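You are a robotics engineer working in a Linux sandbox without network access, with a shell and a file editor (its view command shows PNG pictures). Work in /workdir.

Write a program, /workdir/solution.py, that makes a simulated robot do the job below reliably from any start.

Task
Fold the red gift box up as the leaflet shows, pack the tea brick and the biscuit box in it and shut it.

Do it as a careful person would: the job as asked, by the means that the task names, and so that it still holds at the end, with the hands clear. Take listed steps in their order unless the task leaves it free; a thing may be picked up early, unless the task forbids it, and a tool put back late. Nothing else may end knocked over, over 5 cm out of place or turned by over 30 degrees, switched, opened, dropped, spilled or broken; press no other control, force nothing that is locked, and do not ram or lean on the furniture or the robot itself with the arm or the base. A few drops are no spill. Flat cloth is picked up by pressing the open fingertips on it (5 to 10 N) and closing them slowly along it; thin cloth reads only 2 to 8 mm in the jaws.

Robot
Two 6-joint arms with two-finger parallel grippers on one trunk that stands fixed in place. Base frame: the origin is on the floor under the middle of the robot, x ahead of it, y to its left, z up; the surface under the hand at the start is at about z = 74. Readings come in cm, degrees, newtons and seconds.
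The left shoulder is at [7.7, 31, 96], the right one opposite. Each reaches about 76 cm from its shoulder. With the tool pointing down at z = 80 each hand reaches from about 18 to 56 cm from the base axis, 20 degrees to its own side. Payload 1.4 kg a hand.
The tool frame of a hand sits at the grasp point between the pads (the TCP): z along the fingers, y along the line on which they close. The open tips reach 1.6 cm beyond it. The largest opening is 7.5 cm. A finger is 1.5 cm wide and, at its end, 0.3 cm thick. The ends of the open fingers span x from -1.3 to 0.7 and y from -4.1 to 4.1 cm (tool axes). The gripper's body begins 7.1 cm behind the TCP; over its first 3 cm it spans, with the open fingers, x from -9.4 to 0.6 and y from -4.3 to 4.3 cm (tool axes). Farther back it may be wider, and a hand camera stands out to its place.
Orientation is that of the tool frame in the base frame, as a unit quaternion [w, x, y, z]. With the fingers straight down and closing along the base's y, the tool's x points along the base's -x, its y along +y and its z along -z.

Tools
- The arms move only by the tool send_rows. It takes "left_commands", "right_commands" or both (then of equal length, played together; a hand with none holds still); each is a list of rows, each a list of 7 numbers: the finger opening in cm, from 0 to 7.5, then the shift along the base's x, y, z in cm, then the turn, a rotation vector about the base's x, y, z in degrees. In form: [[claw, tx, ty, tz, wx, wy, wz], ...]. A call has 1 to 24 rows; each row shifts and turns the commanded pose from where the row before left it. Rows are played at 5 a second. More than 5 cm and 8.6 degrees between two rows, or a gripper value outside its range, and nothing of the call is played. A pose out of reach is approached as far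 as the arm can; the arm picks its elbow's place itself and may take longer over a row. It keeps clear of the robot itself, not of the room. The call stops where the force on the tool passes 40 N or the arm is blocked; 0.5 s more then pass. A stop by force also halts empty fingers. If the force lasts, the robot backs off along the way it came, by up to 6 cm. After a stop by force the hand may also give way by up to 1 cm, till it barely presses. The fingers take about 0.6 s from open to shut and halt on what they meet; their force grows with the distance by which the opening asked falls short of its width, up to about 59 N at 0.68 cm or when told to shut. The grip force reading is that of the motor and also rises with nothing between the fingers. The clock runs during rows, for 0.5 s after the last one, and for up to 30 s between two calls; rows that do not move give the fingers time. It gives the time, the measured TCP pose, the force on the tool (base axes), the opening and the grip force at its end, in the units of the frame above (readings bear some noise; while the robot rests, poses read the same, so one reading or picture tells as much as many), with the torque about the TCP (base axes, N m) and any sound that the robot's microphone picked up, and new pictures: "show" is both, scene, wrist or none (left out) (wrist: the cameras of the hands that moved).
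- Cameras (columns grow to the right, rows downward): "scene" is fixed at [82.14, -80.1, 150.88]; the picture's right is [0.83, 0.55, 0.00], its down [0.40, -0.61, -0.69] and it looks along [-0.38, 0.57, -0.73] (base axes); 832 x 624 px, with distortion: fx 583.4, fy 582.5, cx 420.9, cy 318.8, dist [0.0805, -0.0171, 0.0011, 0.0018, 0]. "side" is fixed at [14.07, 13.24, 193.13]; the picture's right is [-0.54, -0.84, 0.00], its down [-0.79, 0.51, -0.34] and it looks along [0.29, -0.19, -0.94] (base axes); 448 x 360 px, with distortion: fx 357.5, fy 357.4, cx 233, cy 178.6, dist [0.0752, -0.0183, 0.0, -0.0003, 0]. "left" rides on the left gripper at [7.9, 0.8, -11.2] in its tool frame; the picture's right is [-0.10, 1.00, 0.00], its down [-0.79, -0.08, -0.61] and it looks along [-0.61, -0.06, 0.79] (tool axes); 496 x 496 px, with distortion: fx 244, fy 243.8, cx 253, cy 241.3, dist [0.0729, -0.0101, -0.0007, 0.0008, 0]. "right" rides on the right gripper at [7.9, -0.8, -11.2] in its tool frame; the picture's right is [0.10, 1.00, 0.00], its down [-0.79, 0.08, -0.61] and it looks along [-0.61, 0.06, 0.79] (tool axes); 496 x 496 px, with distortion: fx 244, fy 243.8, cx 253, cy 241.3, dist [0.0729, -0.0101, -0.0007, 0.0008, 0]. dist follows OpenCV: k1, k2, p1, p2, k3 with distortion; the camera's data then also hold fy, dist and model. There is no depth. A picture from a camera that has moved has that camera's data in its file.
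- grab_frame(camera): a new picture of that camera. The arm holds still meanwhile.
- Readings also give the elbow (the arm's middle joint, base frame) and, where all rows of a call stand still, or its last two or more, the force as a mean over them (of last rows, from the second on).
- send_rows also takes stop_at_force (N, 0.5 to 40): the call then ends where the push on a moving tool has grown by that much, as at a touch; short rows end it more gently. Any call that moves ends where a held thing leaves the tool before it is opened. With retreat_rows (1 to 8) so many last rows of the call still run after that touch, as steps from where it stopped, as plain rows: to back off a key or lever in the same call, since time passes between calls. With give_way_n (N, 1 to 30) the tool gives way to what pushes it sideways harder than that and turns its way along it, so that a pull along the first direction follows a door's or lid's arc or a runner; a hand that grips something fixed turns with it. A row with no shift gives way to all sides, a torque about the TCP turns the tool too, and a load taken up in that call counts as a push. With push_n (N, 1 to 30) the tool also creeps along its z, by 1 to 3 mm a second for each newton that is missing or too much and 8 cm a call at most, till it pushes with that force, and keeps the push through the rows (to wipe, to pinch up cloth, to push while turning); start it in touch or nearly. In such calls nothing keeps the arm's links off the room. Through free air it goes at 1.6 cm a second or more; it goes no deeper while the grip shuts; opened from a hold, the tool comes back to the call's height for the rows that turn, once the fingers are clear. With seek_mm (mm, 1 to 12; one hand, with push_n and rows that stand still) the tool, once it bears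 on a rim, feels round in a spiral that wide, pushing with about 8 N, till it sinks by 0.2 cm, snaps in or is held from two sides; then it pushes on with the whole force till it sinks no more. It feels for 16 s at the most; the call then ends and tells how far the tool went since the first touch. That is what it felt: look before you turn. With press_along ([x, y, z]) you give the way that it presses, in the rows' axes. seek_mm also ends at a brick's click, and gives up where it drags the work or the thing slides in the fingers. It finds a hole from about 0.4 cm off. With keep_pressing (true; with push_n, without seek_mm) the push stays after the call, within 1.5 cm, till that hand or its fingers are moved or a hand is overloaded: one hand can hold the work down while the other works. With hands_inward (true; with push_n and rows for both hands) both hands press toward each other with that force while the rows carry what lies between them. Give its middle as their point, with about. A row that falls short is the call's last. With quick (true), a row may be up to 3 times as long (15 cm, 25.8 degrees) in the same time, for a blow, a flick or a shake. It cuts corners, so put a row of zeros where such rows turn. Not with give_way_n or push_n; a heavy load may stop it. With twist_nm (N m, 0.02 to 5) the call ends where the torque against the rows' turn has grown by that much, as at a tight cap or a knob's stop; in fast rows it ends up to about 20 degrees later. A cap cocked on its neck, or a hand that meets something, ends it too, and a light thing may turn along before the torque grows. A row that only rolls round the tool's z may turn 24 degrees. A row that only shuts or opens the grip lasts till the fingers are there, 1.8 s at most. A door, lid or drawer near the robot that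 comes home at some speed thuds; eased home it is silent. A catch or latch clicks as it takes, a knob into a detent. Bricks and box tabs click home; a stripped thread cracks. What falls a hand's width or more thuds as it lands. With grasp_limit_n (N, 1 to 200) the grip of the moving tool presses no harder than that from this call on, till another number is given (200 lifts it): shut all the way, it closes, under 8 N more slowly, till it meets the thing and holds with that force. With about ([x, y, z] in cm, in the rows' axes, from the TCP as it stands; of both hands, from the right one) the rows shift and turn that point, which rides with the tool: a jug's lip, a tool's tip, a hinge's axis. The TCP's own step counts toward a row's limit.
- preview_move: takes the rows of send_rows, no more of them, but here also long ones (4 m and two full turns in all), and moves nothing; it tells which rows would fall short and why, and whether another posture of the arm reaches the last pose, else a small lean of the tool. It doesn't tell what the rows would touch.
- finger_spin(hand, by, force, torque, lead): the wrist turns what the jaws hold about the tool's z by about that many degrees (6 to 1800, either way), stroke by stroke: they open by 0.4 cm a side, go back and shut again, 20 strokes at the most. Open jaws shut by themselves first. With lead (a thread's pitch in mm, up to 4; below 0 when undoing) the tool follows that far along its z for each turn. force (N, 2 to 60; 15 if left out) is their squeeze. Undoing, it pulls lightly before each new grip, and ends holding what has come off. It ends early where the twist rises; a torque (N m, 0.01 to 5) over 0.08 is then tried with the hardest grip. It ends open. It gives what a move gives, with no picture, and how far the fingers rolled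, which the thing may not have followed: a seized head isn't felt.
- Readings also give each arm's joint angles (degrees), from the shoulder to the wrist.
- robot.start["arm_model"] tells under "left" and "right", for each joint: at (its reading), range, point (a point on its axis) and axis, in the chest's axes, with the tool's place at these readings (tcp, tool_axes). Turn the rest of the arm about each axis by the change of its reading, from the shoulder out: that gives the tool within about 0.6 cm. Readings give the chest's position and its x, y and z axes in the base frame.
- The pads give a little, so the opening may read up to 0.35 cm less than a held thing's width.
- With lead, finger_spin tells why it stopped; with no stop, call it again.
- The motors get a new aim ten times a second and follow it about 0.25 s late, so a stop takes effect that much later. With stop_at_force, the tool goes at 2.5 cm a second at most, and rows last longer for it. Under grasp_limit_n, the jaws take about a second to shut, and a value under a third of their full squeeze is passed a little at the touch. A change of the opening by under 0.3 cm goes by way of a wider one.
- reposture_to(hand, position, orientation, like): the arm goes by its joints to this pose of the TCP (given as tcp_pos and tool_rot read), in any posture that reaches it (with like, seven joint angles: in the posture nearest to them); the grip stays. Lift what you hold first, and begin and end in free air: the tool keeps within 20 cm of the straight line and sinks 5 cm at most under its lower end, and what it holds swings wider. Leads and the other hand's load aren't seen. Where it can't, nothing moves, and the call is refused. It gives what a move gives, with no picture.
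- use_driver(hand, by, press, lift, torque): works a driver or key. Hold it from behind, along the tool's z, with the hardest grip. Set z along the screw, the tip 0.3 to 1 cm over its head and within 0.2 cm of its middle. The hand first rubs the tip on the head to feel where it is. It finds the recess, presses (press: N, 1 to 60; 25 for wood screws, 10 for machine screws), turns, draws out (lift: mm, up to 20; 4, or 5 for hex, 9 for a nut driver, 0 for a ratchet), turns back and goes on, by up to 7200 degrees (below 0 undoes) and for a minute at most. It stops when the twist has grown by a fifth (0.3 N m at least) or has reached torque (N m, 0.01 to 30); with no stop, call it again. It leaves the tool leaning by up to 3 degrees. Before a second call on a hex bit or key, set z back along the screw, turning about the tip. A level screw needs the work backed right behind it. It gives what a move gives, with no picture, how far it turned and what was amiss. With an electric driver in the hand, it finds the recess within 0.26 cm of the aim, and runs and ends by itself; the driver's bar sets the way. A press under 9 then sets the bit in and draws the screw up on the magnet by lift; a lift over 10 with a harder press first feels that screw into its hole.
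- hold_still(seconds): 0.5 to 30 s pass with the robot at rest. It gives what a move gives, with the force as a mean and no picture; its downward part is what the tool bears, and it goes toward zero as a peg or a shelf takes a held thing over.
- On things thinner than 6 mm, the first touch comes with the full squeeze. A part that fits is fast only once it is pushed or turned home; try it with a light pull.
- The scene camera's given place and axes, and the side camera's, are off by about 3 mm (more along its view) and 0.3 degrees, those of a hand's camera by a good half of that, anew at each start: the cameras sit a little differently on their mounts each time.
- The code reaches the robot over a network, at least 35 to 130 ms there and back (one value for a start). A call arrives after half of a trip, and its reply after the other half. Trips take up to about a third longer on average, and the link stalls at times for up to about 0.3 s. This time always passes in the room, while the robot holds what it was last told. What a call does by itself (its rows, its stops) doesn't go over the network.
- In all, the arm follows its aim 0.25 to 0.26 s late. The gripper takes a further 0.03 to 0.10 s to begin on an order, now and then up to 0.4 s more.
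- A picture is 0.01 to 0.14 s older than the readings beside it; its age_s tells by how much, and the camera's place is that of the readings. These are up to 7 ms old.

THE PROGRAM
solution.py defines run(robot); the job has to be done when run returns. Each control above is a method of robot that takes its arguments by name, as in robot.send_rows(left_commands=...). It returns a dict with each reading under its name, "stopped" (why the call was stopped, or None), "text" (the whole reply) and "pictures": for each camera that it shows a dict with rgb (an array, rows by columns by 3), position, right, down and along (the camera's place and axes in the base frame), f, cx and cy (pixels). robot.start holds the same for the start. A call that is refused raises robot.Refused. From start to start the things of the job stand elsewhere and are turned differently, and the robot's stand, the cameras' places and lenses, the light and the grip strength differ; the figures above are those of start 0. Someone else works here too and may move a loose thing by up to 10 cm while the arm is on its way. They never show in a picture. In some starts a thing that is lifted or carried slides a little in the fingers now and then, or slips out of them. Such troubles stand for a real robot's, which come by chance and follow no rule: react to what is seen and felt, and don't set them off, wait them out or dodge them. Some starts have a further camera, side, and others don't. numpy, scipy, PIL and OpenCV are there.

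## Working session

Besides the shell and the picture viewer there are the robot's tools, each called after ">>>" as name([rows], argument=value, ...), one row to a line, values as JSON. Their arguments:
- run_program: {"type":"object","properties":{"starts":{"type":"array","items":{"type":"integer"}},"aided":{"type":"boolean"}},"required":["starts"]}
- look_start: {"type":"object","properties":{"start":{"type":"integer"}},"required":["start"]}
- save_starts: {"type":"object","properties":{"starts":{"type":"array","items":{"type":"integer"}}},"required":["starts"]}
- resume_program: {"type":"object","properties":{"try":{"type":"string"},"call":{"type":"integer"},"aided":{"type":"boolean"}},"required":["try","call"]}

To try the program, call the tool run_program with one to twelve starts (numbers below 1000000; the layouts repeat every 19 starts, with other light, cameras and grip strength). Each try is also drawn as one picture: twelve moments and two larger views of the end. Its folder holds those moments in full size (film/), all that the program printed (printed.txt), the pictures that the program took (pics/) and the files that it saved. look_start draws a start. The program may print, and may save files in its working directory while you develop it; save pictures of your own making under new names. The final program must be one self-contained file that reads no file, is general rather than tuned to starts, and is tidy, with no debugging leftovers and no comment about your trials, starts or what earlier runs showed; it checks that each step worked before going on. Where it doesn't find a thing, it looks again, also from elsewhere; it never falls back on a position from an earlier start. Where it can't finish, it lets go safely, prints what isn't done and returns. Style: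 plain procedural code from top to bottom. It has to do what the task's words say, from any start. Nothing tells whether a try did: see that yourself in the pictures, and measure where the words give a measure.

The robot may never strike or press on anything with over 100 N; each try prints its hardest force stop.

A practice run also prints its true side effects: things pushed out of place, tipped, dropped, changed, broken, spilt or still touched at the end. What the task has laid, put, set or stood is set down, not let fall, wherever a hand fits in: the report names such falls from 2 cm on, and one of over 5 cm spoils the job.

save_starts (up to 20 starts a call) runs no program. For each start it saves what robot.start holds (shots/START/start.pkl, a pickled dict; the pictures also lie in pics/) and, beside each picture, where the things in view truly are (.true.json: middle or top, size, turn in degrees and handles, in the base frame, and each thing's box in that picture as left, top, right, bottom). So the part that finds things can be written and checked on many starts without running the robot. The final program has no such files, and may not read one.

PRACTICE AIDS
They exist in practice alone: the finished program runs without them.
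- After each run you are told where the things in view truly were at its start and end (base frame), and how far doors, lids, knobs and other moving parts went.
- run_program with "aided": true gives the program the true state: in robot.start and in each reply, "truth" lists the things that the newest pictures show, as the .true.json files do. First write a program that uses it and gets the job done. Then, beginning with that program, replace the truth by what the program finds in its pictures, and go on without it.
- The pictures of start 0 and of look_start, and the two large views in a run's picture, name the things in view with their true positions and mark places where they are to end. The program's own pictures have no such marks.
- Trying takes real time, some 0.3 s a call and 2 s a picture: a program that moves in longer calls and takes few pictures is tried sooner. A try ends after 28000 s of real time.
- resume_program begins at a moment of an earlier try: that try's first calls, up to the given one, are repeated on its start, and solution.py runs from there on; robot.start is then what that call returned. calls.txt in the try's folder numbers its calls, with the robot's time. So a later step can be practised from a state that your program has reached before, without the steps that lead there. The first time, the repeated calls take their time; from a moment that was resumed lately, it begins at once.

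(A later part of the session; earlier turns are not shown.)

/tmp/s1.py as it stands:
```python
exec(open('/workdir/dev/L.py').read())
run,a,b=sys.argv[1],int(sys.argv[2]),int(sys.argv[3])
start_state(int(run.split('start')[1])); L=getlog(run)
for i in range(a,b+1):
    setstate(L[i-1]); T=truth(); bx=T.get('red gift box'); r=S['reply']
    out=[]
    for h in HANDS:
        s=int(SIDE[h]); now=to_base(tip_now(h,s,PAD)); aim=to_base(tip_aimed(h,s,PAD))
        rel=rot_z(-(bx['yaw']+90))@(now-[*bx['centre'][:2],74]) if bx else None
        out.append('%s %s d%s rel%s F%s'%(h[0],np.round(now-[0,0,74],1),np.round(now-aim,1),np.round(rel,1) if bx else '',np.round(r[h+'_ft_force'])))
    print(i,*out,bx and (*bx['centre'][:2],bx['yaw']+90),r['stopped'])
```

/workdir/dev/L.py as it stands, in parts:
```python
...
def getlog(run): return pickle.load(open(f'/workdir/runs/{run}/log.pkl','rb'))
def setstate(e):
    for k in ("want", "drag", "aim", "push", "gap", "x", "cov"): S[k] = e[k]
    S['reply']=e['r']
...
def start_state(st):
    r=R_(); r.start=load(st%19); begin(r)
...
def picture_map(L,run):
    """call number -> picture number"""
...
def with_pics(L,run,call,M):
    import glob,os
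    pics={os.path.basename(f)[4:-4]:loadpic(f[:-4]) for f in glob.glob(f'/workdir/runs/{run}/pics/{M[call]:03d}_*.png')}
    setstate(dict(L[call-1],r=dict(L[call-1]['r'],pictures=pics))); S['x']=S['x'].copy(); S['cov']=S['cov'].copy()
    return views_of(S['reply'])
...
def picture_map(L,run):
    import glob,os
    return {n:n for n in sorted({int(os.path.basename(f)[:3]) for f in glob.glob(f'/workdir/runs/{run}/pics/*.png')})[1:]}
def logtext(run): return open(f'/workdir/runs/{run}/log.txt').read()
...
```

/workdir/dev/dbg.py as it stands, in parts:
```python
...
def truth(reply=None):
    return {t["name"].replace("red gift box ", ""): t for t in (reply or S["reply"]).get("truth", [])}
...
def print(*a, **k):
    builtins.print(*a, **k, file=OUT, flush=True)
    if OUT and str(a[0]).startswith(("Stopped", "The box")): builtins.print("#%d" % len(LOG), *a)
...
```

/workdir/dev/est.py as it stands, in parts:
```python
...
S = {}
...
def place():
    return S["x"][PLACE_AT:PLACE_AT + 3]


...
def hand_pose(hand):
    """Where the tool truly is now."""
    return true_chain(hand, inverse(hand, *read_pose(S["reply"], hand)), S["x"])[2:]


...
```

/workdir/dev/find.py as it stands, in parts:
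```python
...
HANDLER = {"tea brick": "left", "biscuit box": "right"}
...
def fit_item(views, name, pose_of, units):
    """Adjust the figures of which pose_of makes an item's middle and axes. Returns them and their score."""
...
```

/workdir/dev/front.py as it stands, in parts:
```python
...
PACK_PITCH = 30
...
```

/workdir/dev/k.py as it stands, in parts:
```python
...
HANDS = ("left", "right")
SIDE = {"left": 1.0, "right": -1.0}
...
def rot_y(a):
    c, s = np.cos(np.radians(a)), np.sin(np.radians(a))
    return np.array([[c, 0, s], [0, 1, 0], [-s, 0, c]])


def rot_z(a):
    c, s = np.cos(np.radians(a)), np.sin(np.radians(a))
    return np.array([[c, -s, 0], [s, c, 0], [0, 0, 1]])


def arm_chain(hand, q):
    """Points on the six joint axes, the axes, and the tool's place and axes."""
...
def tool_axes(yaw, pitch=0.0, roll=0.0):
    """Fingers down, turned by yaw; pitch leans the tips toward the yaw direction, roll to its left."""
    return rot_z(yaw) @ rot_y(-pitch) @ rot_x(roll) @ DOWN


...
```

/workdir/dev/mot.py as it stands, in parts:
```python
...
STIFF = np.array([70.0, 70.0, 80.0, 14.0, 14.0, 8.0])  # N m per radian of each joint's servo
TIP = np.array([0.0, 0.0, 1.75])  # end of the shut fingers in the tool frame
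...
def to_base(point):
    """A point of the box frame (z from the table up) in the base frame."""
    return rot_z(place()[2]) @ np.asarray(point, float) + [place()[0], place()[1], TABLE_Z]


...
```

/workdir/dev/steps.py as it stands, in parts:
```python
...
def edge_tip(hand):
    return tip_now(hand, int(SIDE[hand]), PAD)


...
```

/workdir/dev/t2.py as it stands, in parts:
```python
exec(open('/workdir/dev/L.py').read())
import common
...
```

```bash
cd /workdir; grep -h -E "^   (ends|span)|^== pry" runs/065_start6[0-9]/log.txt runs/065_start7[56]/log.txt | cut -c1-60 | paste -sd' ' | sed 's/== pry inner #[0-9]* t=[0-9]*/\n&/g; s/  */ /g' | cut -c1-600
```

```text
== pry inner #33 t=78 ends 8.3 15.0 18.0 17.0 span -0.4 0.1 -0.1 span -0.2 0.1 -0.1 span -0.2 -0.0 -0.1 span -0.2 -0.1 -0.1 span -0.4 -0.1 -0.1 span -0.4 -0.1 -0.1 ends 8.3 15.0 2.0 1.0 span -0.5 -0.0 -0.2 ends 8.3 15.0 2.0 1.0 span -0.3 -0.1 -0.1 LBe=1 ends 8.3 15.0 2.0 1.0 span -0.4 -0.0 -0.1 == pry back ear #79 t=154 
== pry inner #33 t=78 ends 8.3 15.0 14.0 13.0 span -0.6 -0.2 -0.1 span -0.6 -0.2 -0.1 span -0.5 -0.3 -0.1 span -0.7 -0.3 -0.1 span -0.7 -0.3 -0.2 ends 8.3 15.0 2.0 1.0 span -0.7 -0.2 -0.2 ends 8.3 15.0 2.0 1.0 span -0.6 -0.2 -0.1 == pry back ear #71 t=141 
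== pry inner #33 t=75 ends 8.3 15.0 14.0 13.0 span -0.8 -0.2 -0.3 span -0.7 -0.2 -0.2 span -0.7 -0.2 -0.3 span -0.7 -0.2 -0.3 span -0.7 -0.3 -0.3 ends 8.3 15.0 2.0 1.0 span -0.6 -0.3 -0.2 == pry back ear #64 t=127 
== pry inner #35 t=84 ends 8.3 15.0 11.0 10.0 span -0.8 -0.2 0.0 span -0.7 -0.2 0.0 span -0.8 -0.2 0.1 span -0.9 -0.2 0.0 ends 8.3 15.0 2.0 1.0 span -0.8 -0.2 0.0 ends 8.3 15.0 2.0 1.0 span -0.6 -0.2 -0.0 ends 8.3 15.0 2.0 1.0 span -0.7 -0.2 0.0 ends 8.3 15.0 2.0 1.0 span -0.5 -0.2 -0.0 == pry back ear #86 t=163 ends 8.3 15.0 2.0 1.0 Li=12 Ri=13 Rt=4 Lt=4 span -0.6 -0.2 -0.0 Lt=4 Rt=4 Li=12 Ri=13 ends 8.3 15.0 2.0 1.0 Li=12 Rt=4 Lt=4 Ri=13 span -0.7 -0.2 -0.0 Lt=4 Rt=4 Li=12 Ri=13 
== pry inner #33 t=77 ends 8.3 15.0 10.0 9.0 span -0.7 -0.1 0.1 span -0.9 -0.1 0.1 span -0.6 -0.2 -0.0 ends 8.3 15.0 2.0 1.0 span -0.6 -0.2 -0.0 ends 8.3 15.0 2.0 1.0 span -0.6 -0.2 -0.0 == pry back ear #69 t=133 ends 8.3 15.0 2.0 1.0 Ri=11 Li=12 Rt=5 Lt=4 span -0.6 -0.1 0.0 Rt=5 Lt=4 Ri=11 Li=12 
== pry inner #33 t=76 ends 8.3 15.0 7.0 6.0 span -0.9 -0.0 -0.0 span -0.8 -0.1 -0.0 ends 8.3 15.0 2.0 1.0 span -1.0 -0.1 -0.1 ends 8.3 15.0 2.0 1.0 span -0.8 -0.1 -0.1 == pry back ear #68 t=130 
== pry inner #41 t=90 ends 8.3 15.0 11.0 10.0 ends 8.3 15.0 11.0 10.0 span -0.7 -0.2 -0.2 span -0.7 -0.2 -0.2 span -0.8 -0.3 -0.2 span -0.8 -0.3 -0.3 ends 8.3 15.0 2.0 1.0 span -0.9 -0.3 -0.2 ends 8.3 15.0 2.0 1.0 span -0.8 -0.3 -0.2 == pry back ear #84 t=158 
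== pry inner #33 t=76 ends 8.3 15.0 12.0 11.0 span -4.6 0.2 -0.0 ends 8.3 15.0 11.0 10.0 span -4.2 0.1 -0.0 ends 8.3 15.0 11.0 10.0 span -4.2 0.6 -0.0 ends 8.3 15.0 10.0 9.0 ends 8.3 15.0 0.0 9.0 
== pry inner #33 t=73 ends 8.3 15.0 9.0 8.0 span -0.6 -0.1 -0.1 span -0.7 -0.1 -0.1 span -0.7 -0.1 -0.2 ends 8.3 15.0 2.0 1.0 span -0.7 -0.1 -0.1 ends 8.3 15.0 2.0 1.0 span -0.6 -0.1 -0.1 ends 8.3 15.0 2.0 1.0 span -0.6 -0.1 -0.1 == pry back ear #76 t=140 
== pry inner #42 t=96 ends 8.3 15.0 8.0 7.0 span -0.8 -0.5 -0.0 span -0.7 -0.5 -0.0 span -0.6 -0.5 -0.0 == pry back ear #65 t=134 ends 8.3 15.0 2.0 1.0 Ri=15 Li=12 Lt=4 Rt=3 span -0.7 -0.5 -0.1 Lt=4 Rt=3 Li=12 Ri=15 
== pry inner #33 t=77 ends 8.3 15.0 10.0 9.0 span -0.9 0.1 -0.3 span -0.8 0.0 -0.4 span -0.8 -0.0 -0.4 ends 8.3 15.0 2.0 1.0 span -0.6 -0.0 -0.4 == pry back ear #62 t=124 
== pry inner #33 t=79 ends 8.3 15.0 13.0 12.0 span -0.5 0.0 0.1 span -0.4 0.0 0.1 span -0.3 -0.0 0.0 span -0.5 -0.1 -0.0 ends 8.3 15.0 2.0 1.0 span -0.5 -0.1 -0.0 ends 8.3 15.0 2.0 1.0 span -0.2 -0.0 0.0 ends 8.3 15.0 2.0 1.0 span -0.4 0.0 0.1 == pry back ear #77 t=148
```

```bash
cd /workdir; python3 /tmp/s1.py 065_start67 34 47; echo; python3 /tmp/s1.py 065_start68 34 40;  echo; python3 /tmp/s1.py 065_start65 34 40; grep -l . runs/*/log.txt | while read f; do s=$(echo $f | sed 's/.*start\([0-9]*\).*/\1/'); if [ $((s % 19)) = 10 ]; then echo $f; grep -E "ends|span" $f | head -6 | cut -c1-50| paste -sd' '; fi; done
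```

```text
34 l [31.  17.9  4.9] d[-0.3  0.1 -0.1] rel[ 8.1 15.9  4.9] F[0. 0. 2.] r [ 45.3 -11.2   5. ] d[ 0.1  0.1 -0.1] rel[  8.2 -16.5   5. ] F[-0. -0.  1.] (30.7, 0.0, 26.0) None
35 l [30.9 17.9  0.9] d[-0.3  0.1 -0.1] rel[ 8.  16.   0.9] F[-0.  1.  1.] r [ 45.1 -11.4   1. ] d[-0.1 -0.  -0. ] rel[  7.9 -16.5   1. ] F[-1. -0.  0.] (30.7, 0.0, 26.0) None
36 l [30.3 18.2 -0.3] d[-0.9  0.4 -0.3] rel[ 7.7 16.5 -0.3] F[-2.  0.  6.] r [ 44.8 -11.6  -0.1] d[-0.4 -0.3 -0.1] rel[  7.5 -16.6  -0.1] F[1. 0. 6.] (30.7, 0.0, 26.0) None
37 l [33.  15.5  0.3] d[ 1.3 -1.2  0.3] rel[ 8.6 13.7  0.3] F[-1.  1.  2.] r [ 44.6 -11.3  -0.1] d[-0.3 -0.8 -0.1] rel[  7.7 -15.4  -0.1] F[ 2. -7.  8.] (31.1, -0.6, 25.0) None
38 l [36.1 18.6  0.2] d[ 2.  -1.4  0.2] rel[13.1  9.7  0.2] F[-2.  1.  1.] r [41.7 -6.2 -0. ] d[-1.2  2.3 -0. ] rel[  7.7 -15.2  -0. ] F[ 3. -0.  2.] (28.3, 4.3, 25.0) None
39 l [33.6 22.3  0.4] d[ 0.2 -0.2  0.1] rel[12.4 14.1  0.4] F[ 2. -0. -1.] r [ 42.9 -10.5   0.1] d[-0.6  0.2 -0.2] rel[  7.  -19.6   0.1] F[ 4.  2. -1.] (28.3, 4.3, 25.0) None
40 l [33.5 22.4  8.5] d[ 0.1 -0.1  0.2] rel[12.3 14.2  8.5] F[ 0.  0. -1.] r [ 43.4 -10.4   8.2] d[-0.1  0.2 -0.1] rel[  7.5 -19.7   8.2] F[-0.  0. -2.] (28.3, 4.3, 25.0) None
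41 l [28.9 22.3  5.1] d[-0.   0.1  0.1] rel[ 8.1 16.   5.1] F[2. 0. 0.] r [43.  -7.1  5.2] d[0.2 0.3 0.2] rel[  8.5 -16.5   5.2] F[-1. -1.  1.] (28.3, 4.3, 25.0) None
42 l [28.6 22.2  0.9] d[-0.2  0.1 -0.1] rel[ 7.8 16.1  0.9] F[-0.  0.  2.] r [42.6 -7.2  1. ] d[-0.1 -0.   0. ] rel[  8.1 -16.4   1. ] F[-3. -1.  0.] (28.3, 4.3, 25.0) None
43 l [27.8 22.4 -0.3] d[-1.   0.4 -0.3] rel[ 7.3 16.6 -0.3] F[-1.  2.  6.] r [42.1 -7.4 -0.1] d[-0.5 -0.3 -0.1] rel[  7.6 -16.5  -0.1] F[-1. -2.  6.] (28.3, 4.3, 25.0) None
44 l [30.3 19.9  0.1] d[ 1.  -1.1  0.1] rel[ 8.5 13.6  0.1] F[-1.  2.  1.] r [41.9 -7.  -0.2] d[-0.2 -0.9 -0.2] rel[  7.6 -15.7  -0.2] F[ 1. -8.  7.] (28.4, 4.0, 25.0) None
45 l [35.6 22.6  0.1] d[ 1.8 -1.6  0.1] rel[15.   9.4  0.1] F[-3. -1.  1.] r [38.6 -3.  -0. ] d[-0.5  2.1 -0. ] rel[  7.3 -15.2  -0. ] F[5. 0. 3.] (25.7, 7.9, 24.0) None
46 l [33.  26.5  0.3] d[-0.3 -0.3  0. ] rel[14.2 13.8  0.3] F[ 1. -1. -2.] r [39.4 -7.1  0. ] d[ 0.1  0.3 -0.3] rel[  6.4 -19.5   0. ] F[ 3.  2. -1.] (25.7, 8.1, 24.0) None
47 l [33.5 26.4  8.5] d[ 0.1 -0.4  0.2] rel[14.5 13.6  8.5] F[ 1. -1. -1.] r [39.3 -7.2  8.2] d[-0.1  0.2 -0.1] rel[  6.2 -19.5   8.2] F[ 0.  0. -1.] (25.7, 8.1, 24.0) None

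34 l [40.9 23.1  4.7] d[-0.2  0.2 -0.4] rel[ 7.6 16.3  4.7] F[2. 0. 2.] r [48.5 -8.4  5. ] d[ 0.1  0.1 -0.1] rel[  8.  -16.1   5. ] F[-4. -2. -1.] (37.1, 5.5, 13.0) None
35 l [40.8 23.1  0.8] d[-0.2  0.1 -0.2] rel[ 7.6 16.3  0.8] F[-0.  0.  1.] r [48.3 -8.5  0.9] d[-0.1 -0.  -0.1] rel[  7.7 -16.2   0.9] F[1. 1. 0.] (37.1, 5.5, 13.0) None
36 l [40.5 23.2 -0.1] d[-0.5  0.2 -0.1] rel[ 7.3 16.5 -0.1] F[-1. -0.  6.] r [47.8 -8.8 -0.2] d[-0.5 -0.3 -0.2] rel[  7.2 -16.3  -0.2] F[ 1. -0.  6.] (37.1, 5.5, 13.0) None
37 l [40.6 22.9 -0.2] d[-0.7  1.1 -0.2] rel[ 7.3 16.2 -0.2] F[-3.  7.  9.] r [47.6 -8.1 -0.2] d[-0.5 -0.8 -0.2] rel[  7.2 -15.7  -0.2] F[-0. -8.  7.] (37.1, 5.5, 13.0) None
38 l [39.4 22.7 -0.1] d[ 0.4 -0.5 -0.1] rel[ 6.9 14.7 -0.1] F[-6.  3.  4.] r [43.9 -6.3 -0.1] d[ 0.3  0.  -0.1] rel[  6.9 -14.6  -0.1] F[ 3. -6.  4.] (34.8, 7.0, 9.0) None
39 l [40.7 24.6 -0.1] d[-2.5 -1.4 -0.1] rel[ 7.3 14.6 -0.1] F[-7.  3.  6.] r [42.3 -4.7 -0.1] d[-0.7 -0.9 -0.1] rel[  6.9 -14.7  -0.1] F[-4. -7.  2.] (34.4, 9.5, 4.0) None
40 l [44.6 24.9 -0.1] d[-2.  -1.1 -0.1] rel[ 7.3 14.5 -0.1] F[-5.  4.  4.] r [44.8 -4.3 -0.2] d[-1.8 -0.4 -0.2] rel[  7.  -14.8  -0.2] F[-6. -5.  6.] (37.6, 10.3, 1.0) None

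34 l [55.  17.2  5.3] d[-0.1 -0.1  0.1] rel[ 8.4 15.9  5.3] F[-4.  1. -0.] r [ 48.5 -14.    5.1] d[-0.   0.1 -0. ] rel[  8.5 -16.    5.1] F[-4. -1.  0.] (43.5, 3.4, -12.0) None
35 l [54.7 17.3  1. ] d[-0.2  0.   0. ] rel[ 8.1 15.9  1. ] F[-3.  0.  1.] r [ 48.2 -14.1   1. ] d[-0.1 -0.1 -0. ] rel[  8.3 -16.2   1. ] F[0. 0. 1.] (43.5, 3.4, -12.0) None
36 l [54.4 17.5 -0.1] d[-0.7 -0.  -0.1] rel[ 7.7 16.  -0.1] F[-0. -1.  6.] r [ 47.8 -14.3  -0.1] d[-0.5 -0.3 -0.1] rel[  7.9 -16.4  -0.1] F[-3.  0.  5.] (43.5, 3.4, -12.0) None
37 l [54.3 17.1 -0.1] d[-0.6  0.5 -0.1] rel[ 7.7 15.6 -0.1] F[6. 5. 8.] r [ 47.9 -13.3  -0.1] d[-0.8 -0.1 -0.1] rel[  7.8 -15.4  -0.1] F[-4. -6.  6.] (43.5, 3.4, -12.0) None
38 l [51.  17.6 -0. ] d[ 0.9 -1.  -0. ] rel[ 7.3 14.5 -0. ] F[6. 0. 4.] r [ 45.8 -11.   -0. ] d[ 0.3 -0.2 -0. ] rel[  7.6 -14.6  -0. ] F[-4. -8.  7.] (41.1, 4.7, -11.0) None
39 l [47.4 24.9 -0.1] d[ 0.8 -1.1 -0.1] rel[ 7.  14.7 -0.1] F[4. 1. 5.] r [46.  -4.3 -0. ] d[-0.6 -0.3 -0. ] rel[  7.6 -14.5  -0. ] F[-3. -9.  5.] (39.4, 10.7, -4.0) None
40 l [46.4 28.5  0. ] d[-0.2  0.  -0.3] rel[ 6.3 17.9  0. ] F[ 1.  0. -1.] r [46.3 -6.   0.1] d[-0.1  0.2 -0.2] rel[  8.  -16.5   0.1] F[ 0.  1. -1.] (39.2, 10.9, -3.0) None
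runs/063_start48/log.txt
   ends 8.3 15.0 12.0 11.0      span -0.5 -0.1 -0.2      span -0.5 -0.1 -0.2      span -0.7 -0.1 -0.2      span -0.7 -0.2 -0.3      ends 8.3 15.0 2.0 1.0  
runs/065_start67/log.txt
   ends 8.3 15.0 12.0 11.0      span -4.6 0.2 -0.0      ends 8.3 15.0 11.0 10.0      span -4.2 0.1 -0.0      ends 8.3 15.0 11.0 10.0      span -4.2 0.6 -0.0  
```

```bash
cd /workdir; cat > /tmp/w1.py <<'E'
exec(open('/workdir/dev/L.py').read())
def give_of(hand):
    points, axes, pos, tool = arm_chain(hand, S["want"][hand])
    levers = np.cross(axes, pos + tool @ TIP - points)
    r=rot_z(-place()[2])
    return r@(levers.T @ (levers / STIFF[:, None]) / 100)@r.T
for run in ('065_start67','063_start48','065_start68','065_start65','065_start64'):
    start_state(int(run.split('start')[1])); L=getlog(run)
    # all landing calls
    for i,l in enumerate(L[:90]):
        p=l['push']['left']
        if abs(p[2]+3)<1e-6 and abs(p[0])<1e-6 and abs(l['push']['right'][2]+3)<1e-6:
            setstate(l); o=[]
            for h in HANDS:
                C=give_of(h); s=SIDE[h]
                o.append('%s at%s Czz %.2f Czin %.2f Cinin %.2f Cxin %.2f'%(h[0],np.round(to_base(edge_tip(h))[:2]),C[2,2],-s*C[2,1],C[1,1],-s*C[0,1]))
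            a=[edge_tip(h) for h in HANDS]; setstate(L[i+1]); b=[edge_tip(h) for h in HANDS]
            print(run[4:],i+1,*o,'dz',np.round([b[0][2]-a[0][2],b[1][2]-a[1][2]],2),'din',np.round([a[0][1]-b[0][1],b[1][1]-a[1][1]],1))
E
python3 /tmp/w1.py
```

```text
start67 36 l at[30. 18.] Czz 0.17 Czin 0.21 Cinin 0.59 Cxin 0.22 r at[ 45. -12.] Czz 0.33 Czin 0.05 Cinin 0.54 Cxin -0.04 dz [ 0.54 -0.02] din [3.6 0.4]
start67 43 l at[28. 22.] Czz 0.13 Czin 0.17 Cinin 0.51 Cxin 0.23 r at[42. -7.] Czz 0.33 Czin 0.07 Cinin 0.53 Cxin -0.02 dz [ 0.38 -0.07] din [3.4 0.5]
start67 51 l at[26. 26.] Czz 0.10 Czin 0.13 Cinin 0.42 Cxin 0.20 r at[40. -4.] Czz 0.33 Czin 0.11 Cinin 0.53 Cxin 0.01 dz [0.45 0.01] din [3.1 0.4]
start67 59 l at[26. 27.] Czz 0.09 Czin 0.11 Cinin 0.37 Cxin 0.16 r at[37. -4.] Czz 0.31 Czin 0.13 Cinin 0.51 Cxin 0.04 dz [0.21 0.05] din [3.  3.2]
start48 36 l at[30. 18.] Czz 0.17 Czin 0.21 Cinin 0.58 Cxin 0.22 r at[ 45. -12.] Czz 0.32 Czin 0.05 Cinin 0.53 Cxin -0.04 dz [0.03 0.01] din [0.3 0.4]
start48 46 l at[44. 27.] Czz 0.26 Czin 0.06 Cinin 0.48 Cxin -0.00 r at[45. -6.] Czz 0.38 Czin 0.18 Cinin 0.57 Cxin 0.04 dz [-0.03 -0.03] din [0.3 0.4]
start48 53 l at[44. 28.] Czz 0.27 Czin 0.06 Cinin 0.48 Cxin -0.01 r at[45. -5.] Czz 0.41 Czin 0.18 Cinin 0.59 Cxin 0.03 dz [-0.01  0.02] din [0.9 0.4]
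start48 60 l at[38. 35.] Czz 0.18 Czin 0.00 Cinin 0.45 Cxin -0.10 r at[ 36. -15.] Czz 0.23 Czin 0.15 Cinin 0.48 Cxin 0.11 dz [0.05 0.45] din [2.9 4.7]
start48 68 l at[46. 24.] Czz 0.30 Czin 0.07 Cinin 0.51 Cxin 0.00 r at[47. -9.] Czz 0.39 Czin 0.17 Cinin 0.58 Cxin 0.03 dz [ 0. -0.] din [1.  2.5]
start48 75 l at[46. 27.] Czz 0.29 Czin 0.06 Cinin 0.50 Cxin -0.01 r at[46. -6.] Czz 0.40 Czin 0.18 Cinin 0.59 Cxin 0.03 dz [-0.03  0.01] din [0.5 2.8]
start48 82 l at[37. 36.] Czz 0.18 Czin -0.00 Cinin 0.45 Cxin -0.10 r at[ 38. -13.] Czz 0.25 Czin 0.15 Cinin 0.48 Cxin 0.10 dz [0.09 0.08] din [2.3 1.1]
start68 36 l at[41. 23.] Czz 0.24 Czin 0.13 Cinin 0.49 Cxin 0.10 r at[48. -9.] Czz 0.41 Czin 0.10 Cinin 0.60 Cxin -0.00 dz [-0.02 -0.  ] din [0.3 0.7]
start68 45 l at[45. 27.] Czz 0.28 Czin 0.06 Cinin 0.49 Cxin -0.00 r at[45. -6.] Czz 0.40 Czin 0.19 Cinin 0.60 Cxin 0.04 dz [-0.04  0.02] din [0.7 1.7]
start68 52 l at[45. 28.] Czz 0.27 Czin 0.06 Cinin 0.49 Cxin -0.00 r at[46. -5.] Czz 0.42 Czin 0.19 Cinin 0.61 Cxin 0.03 dz [-0.02 -0.01] din [1.5 0.5]
start68 59 l at[46. 26.] Czz 0.29 Czin 0.05 Cinin 0.51 Cxin -0.01 r at[45. -7.] Czz 0.40 Czin 0.19 Cinin 0.60 Cxin 0.04 dz [-0.02  0.02] din [0.4 3. ]
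start68 66 l at[37. 36.] Czz 0.18 Czin -0.00 Cinin 0.44 Cxin -0.09 r at[ 37. -13.] Czz 0.25 Czin 0.15 Cinin 0.50 Cxin 0.11 dz [0.03 0.02] din [1.1 2. ]
start68 79 l at[46. 27.] Czz 0.29 Czin 0.05 Cinin 0.51 Cxin -0.02 r at[46. -6.] Czz 0.42 Czin 0.20 Cinin 0.61 Cxin 0.03 dz [-0.04  0.07] din [0.5 3. ]
start65 36 l at[54. 17.] Czz 0.44 Czin 0.05 Cinin 0.63 Cxin -0.03 r at[ 48. -14.] Czz 0.39 Czin 0.20 Cinin 0.58 Cxin 0.05 dz [0.02 0.01] din [0.4 1.1]
start65 44 l at[48. 26.] Czz 0.31 Czin 0.05 Cinin 0.52 Cxin -0.03 r at[46. -6.] Czz 0.42 Czin 0.22 Cinin 0.60 Cxin 0.04 dz [-0.03 -0.  ] din [0.3 0.7]
start65 51 l at[46. 28.] Czz 0.29 Czin 0.04 Cinin 0.51 Cxin -0.03 r at[45. -5.] Czz 0.42 Czin 0.22 Cinin 0.60 Cxin 0.04 dz [-0.08 -0.03] din [0.3 0.4]
start65 58 l at[38. 36.] Czz 0.18 Czin 0.01 Cinin 0.45 Cxin -0.10 r at[ 37. -14.] Czz 0.25 Czin 0.17 Cinin 0.48 Cxin 0.11 dz [0.02 0.06] din [2.1 1.5]
start65 71 l at[47. 27.] Czz 0.29 Czin 0.05 Cinin 0.51 Cxin -0.02 r at[46. -6.] Czz 0.42 Czin 0.21 Cinin 0.59 Cxin 0.03 dz [-0.03  0.06] din [0.5 3.3]
start64 36 l at[35. 25.] Czz 0.18 Czin 0.15 Cinin 0.47 Cxin 0.16 r at[47. -6.] Czz 0.42 Czin 0.08 Cinin 0.61 Cxin -0.02 dz [0.02 0.02] din [0.3 0.5]
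start64 45 l at[45. 27.] Czz 0.28 Czin 0.05 Cinin 0.49 Cxin -0.02 r at[44. -6.] Czz 0.39 Czin 0.20 Cinin 0.59 Cxin 0.05 dz [-0.04  0.07] din [0.3 2.3]
start64 52 l at[45. 28.] Czz 0.27 Czin 0.05 Cinin 0.49 Cxin -0.02 r at[45. -5.] Czz 0.41 Czin 0.20 Cinin 0.60 Cxin 0.04 dz [-0.04  0.01] din [0.3 0.5]
start64 59 l at[38. 35.] Czz 0.18 Czin 0.00 Cinin 0.45 Cxin -0.10 r at[ 36. -14.] Czz 0.23 Czin 0.16 Cinin 0.49 Cxin 0.12 dz [-0.01  0.06] din [1.1 2.1]
start64 72 l at[46. 27.] Czz 0.29 Czin 0.05 Cinin 0.51 Cxin -0.02 r at[45. -6.] Czz 0.40 Czin 0.20 Cinin 0.60 Cxin 0.05 dz [-0.05  0.01] din [0.4 0.4]
start64 79 l at[46. 28.] Czz 0.29 Czin 0.05 Cinin 0.50 Cxin -0.02 r at[46. -5.] Czz 0.41 Czin 0.20 Cinin 0.60 Cxin 0.04 dz [-0.06  0.07] din [0.5 2.9]
```

```bash
cd /workdir; cat > /tmp/w2.py <<'E'
exec(open('/workdir/dev/L.py').read())
import glob
for d in sorted(glob.glob('runs/06[35]_start*')):
    run=d.split('/')[1]; L=getlog(run); txt=logtext(run); start_state(int(run.split('start')[1])); M=picture_map(L,run)
    name=None
    for m in re.finditer(r'== pack (tea brick|biscuit box)|#(\d+) look (\S+).*\n +in hand (.*)',txt):
        if m.group(1): name=m.group(1); continue
        c=int(m.group(2)); V=with_pics(L,run,c,M); t=truth().get(name)
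        pos, tool = hand_pose(HANDLER[name]); level = tool @ tool_axes(0, PACK_PITCH).T
        def held(figures): return pos + tool @ TIP + level @ (figures[:3] + (0, 0, 0.15)), level @ rot_y(figures[3])
        f0,s0=fit_item(V,name,held,np.array([1.0,0.1,0.07,0.6]))
        f1,s1=fit_item(V,name,held,np.array([1.0,0.1,0.4,15]))
        print(run[4:],name[:3],m.group(3),'%.2f'%s0,np.round(f0[[0,3]],1),'%.2f'%s1,np.round(f1[[0,2,3]],1),t and (t.get('tilt'),np.round(np.array(t['centre'])-pos-tool@TIP,1)[[0,2]]))
E
python3 /tmp/w2.py
```

```text
start48 tea 0.88 0.64 [ 0.7 -0. ] 0.70 [ 0.6 -0.7 13.2] (1, array([0.5, 0.3]))
start48 bis 0.89 0.80 [ 0.6 -0.3] 0.83 [ 0.6 -0.3 -0.4] (0, array([0.2, 0.1]))
start49 tea 0.78 0.72 [0.3 0.6] 0.75 [ 0.4 -0.3  0.9] (1, array([ 0.2, -0.1]))
start49 bis 0.83 0.79 [ 1.1 -1.2] 0.80 [ 1.1  0.1 -1.3] (0, array([1.1, 0.5]))
start50 tea 0.90 0.71 [0.4 0.4] 0.72 [ 0.1 -0.9 14.2] (1, array([-0.2,  0.2]))
start50 bis 0.82 0.75 [ 1.2 -1.4] 0.78 [ 1.2  0.2 -1.7] (1, array([0.5, 0.6]))
start51 tea 0.91 0.66 [0.5 0.2] 0.72 [ 0.3 -0.8 13.9] (1, array([-0. ,  0.2]))
start51 bis 0.87 0.79 [ 0.7 -0.4] 0.80 [ 0.7 -0.2 -0.6] (0, array([0.1, 0.3]))
start52 tea 0.82 0.69 [0.4 0.7] 0.74 [ 0.2 -0.9 14.4] (1, array([-0.2,  0.2]))
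start52 bis 0.82 0.78 [ 0.8 -0.2] 0.81 [ 1.  -0.2 -0.8] (1, array([0.3, 0.3]))
start53 tea 0.92 0.61 [0.2 1.8] 0.71 [ 0.1 -1.  11.9] (3, array([-0.3, -0.1]))
start53 bis 0.91 0.81 [ 0.7 -0.6] 0.81 [ 0.8  0.  -0.9] (1, array([0.1, 0.4]))
start54 tea 0.83 0.67 [ 0.5 -0.1] 0.73 [ 0.3 -0.7 11.4] (1, array([0.3, 0.2]))
start54 bis 0.74 0.78 [ 1.  -0.9] 0.79 [ 1.   0.2 -1. ] (1, array([0.7, 0.5]))
start55 tea 0.80 0.76 [0.4 0.4] 0.76 [ 0.4 -0.1  0.7] (1, array([0.6, 0.1]))
start55 bis 0.88 0.82 [ 0.8 -0.6] 0.84 [ 0.8 -0.2 -0.7] (0, array([0.9, 0.2]))
start57 tea 0.92 0.70 [0.2 0.7] 0.71 [-0.  -1.  14.5] (1, array([-0.5,  0.1]))
start57 bis 0.83 0.02 [0.1 0.1] 0.02 [-0.1 -0.  16. ] (1, array([0.2, 0.3]))
start59 tea 0.91 0.65 [-0.1  0.4] 0.73 [-0.  -0.5  0.8] (1, array([-0.6, -0.2]))
start59 bis 0.86 -0.00 [0. 0.] -0.00 [0. 0. 0.] (0, array([-0.2,  0.2]))
start60 tea 0.94 0.72 [0.3 0.5] 0.73 [ 0.  -1.  16.4] (1, array([-0.3,  0.2]))
start60 tea 0.94 0.55 [-1.1 -0.2] 0.72 [-1.6 -0.1  7.9] (1, array([-1.9,  0.5]))
start60 bis 0.90 0.74 [1.  1.9] 0.83 [ 1.1 -0.3  3. ] (5, array([0.4, 0.1]))
start61 tea 0.91 0.68 [0.5 0.6] 0.69 [ 0.2 -1.  16.2] (1, array([-0.2,  0.2]))
start61 bis 0.85 0.81 [ 0.9 -0.9] 0.82 [ 1.   0.  -1.2] (0, array([0.1, 0.4]))
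start61 bis 0.88 0.54 [0.2 1.1] 0.85 [ 0.5 -1.  -0. ] (2, array([-0.3, -0.5]))
start62 tea 0.91 0.63 [0.2 0.6] 0.70 [-0.  -0.8 13.1] (1, array([-0.4,  0.1]))
start62 tea 0.00 0.43 [0.9 0.8] 0.94 [ 0.1 -1.4 29. ] (38, array([-0.9, -1.8]))
start62 tea 0.00 0.69 [0.1 1.1] 0.75 [ 0.1 -0.4  1.2] (1, array([-0.6, -0.1]))
start62 bis 0.93 0.80 [ 0.8 -0.6] 0.83 [ 0.8 -0.3 -0.7] (1, array([0. , 0.2]))
start63 tea 0.84 0.71 [0.3 0.8] 0.72 [0.3 0.  1. ] (1, array([-0.1,  0.3]))
start63 bis 0.93 0.79 [ 0.9 -0.9] 0.79 [ 0.9 -0.  -1. ] (0, array([0.2, 0.4]))
start64 tea 0.87 0.78 [0.2 0.6] 0.78 [0.2 0.  0.8] (1, array([0.2, 0.2]))
start64 bis 0.87 0.73 [1.  1.3] 0.79 [ 1.  -0.3  1.9] (3, array([0.8, 0.2]))
start65 tea 0.89 0.72 [0.5 0.4] 0.72 [0.5 0.1 0.6] (1, array([0.1, 0.3]))
start65 bis 0.83 0.78 [ 1.2 -1. ] 0.80 [ 1.2  0.2 -1.4] (0, array([0.8, 0.6]))
start66 tea 0.88 0.70 [ 0.4 -0. ] 0.70 [ 0.3 -0.8 13.4] (1, array([0.1, 0.3]))
start66 bis 0.88 0.81 [ 0.9 -0.4] 0.82 [ 0.9  0.  -0.6] (1, array([0.3, 0.5]))
start68 tea 0.77 0.71 [0.3 0.3] 0.70 [ 0.2 -0.8 13.3] (1, array([0.5, 0.2]))
start68 bis 0.88 0.73 [1.  2.8] 0.80 [ 1.  -0.3  3.1] (5, array([1.1, 0.1]))
start69 tea 0.84 0.70 [0.4 0.4] 0.69 [ 0.2 -1.  15. ] (1, array([0.3, 0. ]))
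start69 bis 0.89 0.82 [1.  1.3] 0.83 [1.  0.  1.5] (3, array([0.6, 0.4]))
start75 tea 0.84 0.70 [0.2 0.6] 0.73 [ 0.  -0.9 14.5] (1, array([0.2, 0.1]))
start75 bis 0.92 0.80 [ 0.9 -0.8] 0.81 [ 0.9  0.2 -1.2] (1, array([0.9, 0.5]))
start76 tea 0.83 0.67 [0.5 0. ] 0.72 [ 0.3 -0.8 16.3] (1, array([0. , 0.4]))
start76 bis 0.88 0.80 [ 0.8 -0.2] 0.81 [ 0.9 -0.1 -0.3] (1, array([0.1, 0.3]))
```

```bash
cd /workdir; grep -B1 "in hand" runs/063_start5[79]/log.txt | cut -c1-150; cat dev/v.py | sed -n 1,168p
```

```text
runs/063_start57/log.txt-#269 look 0.92 [37.4  9.1 -2.4] ([36.9, 8.6], -2.0, 0) F 88/87 B 88/87 LFe 87/90 LBe 94/90 Lo 91/90 Lt 90/70 Li 90/109 RFe 81
runs/063_start57/log.txt:   in hand 0.2 0.0 -0.1 0.7 70.4 F=87 B=87 
--
runs/063_start57/log.txt-#284 look 0.83 [37.3  9.1 -2.6] ([36.9, 8.6], -2.0, 0) F 88/87 B 88/87 LFe 87/? LBe 94/? Lo 91/? Lt 90/70 Li 90/109 RFe 81/90
runs/063_start57/log.txt:   in hand 0.9 0.1 -0.1 -0.5 76.3 F=87 B=87 
--
runs/063_start59/log.txt-#252 look 0.91 [38.2 10.6 -1.8] ([37.7, 10.6], -2.0, 0) F 90/87 B 86/86 LFe 88/90 LBe 93/90 Lo 90/90 Lt 90/87 Li 90/93 RFe 89
runs/063_start59/log.txt:   in hand -0.0 0.0 -0.4 0.5 65.7 F=87 B=86 
--
runs/063_start59/log.txt-#267 look 0.86 [38.1 10.5 -2. ] ([37.7, 10.6], -2.0, 0) F 90/87 B 86/86 LFe 88/? LBe 93/? Lo 90/? Lt 90/87 Li 90/93 RFe 89/90
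runs/063_start59/log.txt:   in hand 0.7 0.2 -0.3 0.1 75.9 F=87 B=86 

# ---------------------------------------------------------------- the blank
# Box frame: origin under the middle of the floor, x toward the lid, y to the left.
CARD = 0.3


def mirrored(half):
    return half + [(x, -y) for x, y in reversed(half)]


def blank_panels():
    """name: (parent, point on the crease, its axis, outline when flat)"""
    notch = [(-12.38, -1.12), (-11.59, -0.79), (-11.26, 0.0), (-11.59, 0.79), (-12.38, 1.12)]
    panels = {
        "floor": (None, None, None, mirrored([(-5.9, 9.83), (5.9, 9.83)])),
        "front": ("floor", (-5.9, 0), (0, 1), mirrored([(-12.38, 9.5), (-5.9, 9.5)]) + notch),
        "back": ("floor", (5.9, 0), (0, -1), mirrored([(5.9, 9.5), (12.41, 9.5)])),
        "lid": ("back", (12.41, 0), (0, -1), mirrored([(12.41, 8.7), (23.85, 8.7)])),
        "tuck": ("lid", (23.85, 0), (0, -1),
                 mirrored([(23.85, 8.25), (27.8, 8.25), (28.8, 7.98), (29.53, 7.25), (29.8, 6.25)])),
    }
    ear = [(6.25, 9.5), (6.25, 14.55), (6.65, 14.97), (10.7, 14.97), (12.1, 12.15), (12.1, 9.5)]
    wing = [(12.55, 8.7), (13.0, 9.97), (13.8, 11.27), (15.5, 12.92), (17.75, 14.3), (21.3, 14.3), (23.3, 8.7)]
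    for hand, s in SIDE.items():
        for name, parent, y, outline in (
                ("front ear", "front", 9.5, [(-x, y) for x, y in ear]),
                ("back ear", "back", 9.5, ear),
                ("outer", "floor", 9.83, [(-6.04, 9.83), (-6.04, 16.35), (6.04, 16.35), (6.04, 9.83)]),
                ("top", hand + " outer", 16.32, [(-5.6, 16.32), (-5.6, 17.01), (5.6, 17.01), (5.6, 16.32)]),
                ("inner", hand + " top", 17.01, [(-5.6, 17.01), (-5.35, 23.35), (5.35, 23.35), (5.6, 17.01)]),
                ("wing", "lid", 8.7, wing)):
            panels[hand + " " + name] = (parent, (0, s * y), (s, 0), [(x, s * y) for x, y in outline])
    return panels


PANELS = blank_panels()
NAMES = list(PANELS)


def panel_frames(place, angles):
    """For each panel the turn and shift that take its flat points to the base frame."""
    frames = {"floor": (rot_z(place[2]), np.array([place[0], place[1], TABLE_Z + CARD / 2]))}
    for name, (parent, pivot, axis, _) in PANELS.items():
        if parent:
            a = angles.get(name, 0.0)
            turn = rot_x(a * axis[0]) if axis[0] else rot_y(a * axis[1])
            p = np.array([pivot[0], pivot[1], 0.0])
            r, t = frames[parent]
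            frames[name] = (r @ turn, t + r @ (p - turn @ p))
    return frames


def outline_samples(step=0.5):
    """Points along every panel's rim on both faces: panel, point, direction, outward direction."""
    rows = []
    for i, name in enumerate(NAMES):
        poly = np.array(PANELS[name][3], float)
        ahead = np.roll(poly, -1, 0)
        sense = np.sign(np.sum(poly[:, 0] * ahead[:, 1] - poly[:, 1] * ahead[:, 0]))
        for a, b in zip(poly, ahead):
            length = np.linalg.norm(b - a)
            d = (b - a) / length
            n = max(1, int(round(length / step)))
            for k in range(n):
                for z in (-CARD / 2, CARD / 2):
                    rows.append([i, *(a + d * length * (k + 0.5) / n), z, *d, 0, sense * d[1], -sense * d[0], 0])
    rows = np.array(rows)
    return rows[:, 0].astype(int), rows[:, 1:4], rows[:, 4:7], rows[:, 7:10]


RIM_PANEL, RIM_POINT, RIM_ALONG, RIM_OUT = outline_samples()


def carried(frames, panel, points, shift=True):
    r = np.array([frames[n][0] for n in NAMES])[panel]
    out = np.einsum("nij,nj->ni", r, points)
    return out + np.array([frames[n][1] for n in NAMES])[panel] if shift else out


# ---------------------------------------------------------------- pictures
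def make_view(pic):
    """A picture without lens distortion, with its colour measures and its camera."""
    k = np.array([[pic["f"], 0, pic["cx"]], [0, pic.get("fy", pic["f"]), pic["cy"]], [0, 0, 1.0]])
    rgb = cv2.undistort(np.ascontiguousarray(pic["rgb"]), k, np.array(pic.get("dist", np.zeros(5)), float))
    c = cv2.GaussianBlur(rgb.astype(np.float32), (0, 0), 0.7) + 2.0
    r, g, b = c[..., 0], c[..., 1], c[..., 2]
    red, warm, light = (r - g) / (r + g), (g - b) / (g + b), c.max(2)
    card = (red > 0.35) & (light > 35)
    return {"k": k, "rgb": rgb, "red": red, "warm": warm, "light": light,
            "level": np.median(red[card]) - 0.16 if card.sum() > 300 else 0.29,
            "pos": np.array(pic["position"], float),
            "axes": Rot.from_matrix(np.array([pic["right"], pic["down"], pic["along"]], float).T).as_matrix()}


def to_pixels(k, pos, axes, points):
    c = (points - pos) @ axes
    z = np.maximum(c[..., 2], 1e-3)
    return np.stack([k[0, 0] * c[..., 0] / z + k[0, 2], k[1, 1] * c[..., 1] / z + k[1, 2]], -1), c[..., 2]


def sample(image, uv):
    uv = uv.astype(np.float32)
    if uv.ndim == 2:
        return sample(image, uv[:, None])[:, 0]
    return cv2.remap(image, uv[..., 0], uv[..., 1], cv2.INTER_LINEAR, borderMode=cv2.BORDER_CONSTANT)


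def clip_near(points, pos, axes, near=1.5):
    depth = (points - pos) @ axes[:, 2] - near
    if depth.min() > 0:
        return points
    out = []
    for i in range(len(points)):
        if (depth[i - 1] > 0) != (depth[i] > 0):
            out.append(points[i - 1] + (points[i] - points[i - 1]) * depth[i - 1] / (depth[i - 1] - depth[i]))
        if depth[i] > 0:
            out.append(points[i])
    return np.array(out)


def box_mask(view, pos, axes, frames):
    mask = np.zeros(view["red"].shape, np.uint8)
    for name in NAMES:
        r, t = frames[name]
        flat = np.array(PANELS[name][3], float) @ r[:, :2].T + t
        for z in (-CARD / 2, 0.0, CARD / 2):
            poly = clip_near(flat + z * r[:, 2], pos, axes)
            if len(poly) > 2:
                uv = to_pixels(view["k"], pos, axes, poly)[0]
                cv2.fillPoly(mask, [np.round(uv * 8).astype(np.int32)], 255, cv2.LINE_8, 3)
    return mask


def silhouette(view, pos, axes, frames):
    """The rim points that lie on the box's outline in a view, their pixels and outward normals."""
    world = carried(frames, RIM_PANEL, RIM_POINT)
    uv, depth = to_pixels(view["k"], pos, axes, world)
    d = to_pixels(view["k"], pos, axes, world + 0.1 * carried(frames, RIM_PANEL, RIM_ALONG, False))[0] - uv
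    normal = np.stack([d[:, 1], -d[:, 0]], 1) / (np.linalg.norm(d, axis=1, keepdims=True) + 1e-9)
    inward = to_pixels(view["k"], pos, axes, world - 0.5 * carried(frames, RIM_PANEL, RIM_OUT, False))[0] - uv
    normal *= np.where(np.sum(normal * inward, 1) > 0, -1.0, 1.0)[:, None]
    twin = np.arange(len(uv)) ^ 1
    h, w = view["red"].shape
    keep = (depth > 3) & (np.sum((uv - uv[twin]) * normal, 1) > 0)
    keep &= (uv[:, 0] > 4) & (uv[:, 0] < w - 5) & (uv[:, 1] > 4) & (uv[:, 1] < h - 5)
    index = np.nonzero(keep)[0]
    if len(index):
        mask = box_mask(view, pos, axes, frames)
        free = (sample(mask, uv[index] + 2.2 * normal[index]) < 64) & (sample(mask, uv[index] + 5 * normal[index]) < 64)
        index = index[free]
    return index, uv[index], normal[index]


def find_edges(view, uv, normal, reach):
    """How far along each normal red card gives way to table; nan where it does not."""
    t = np.arange(-reach - 3, reach + 4, dtype=np.float32)
    line = uv[:, None] + normal[:, None] * t[None, :, None]
    red, warm, light = (sample(view[key], line) for key in ("red", "warm", "light"))
    inside, outside = red[:, :-7], red[:, 7:]
    level = view["level"]
    ok = (red[:, 3:-4] >= level) & (red[:, 4:-3] < level) & (inside > level + 0.03) & (outside < level - 0.03)
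    ok &= (warm[:, 7:] > view["wood"][1] - 0.065) & (light[:, 7:] > min(45.0, 0.5 * view["wood"][2]))
    a, b = red[:, 3:-4], red[:, 4:-3]
    where = t[3:-4] + (a - level) / np.maximum(a - b, 1e-6)
    cost = np.where(ok, np.abs(where), np.inf)
    best = np.argmin(cost, 1)
    rows = np.arange(len(uv))
    return np.where(np.isfinite(cost[rows, best]), where[rows, best], np.nan)
```

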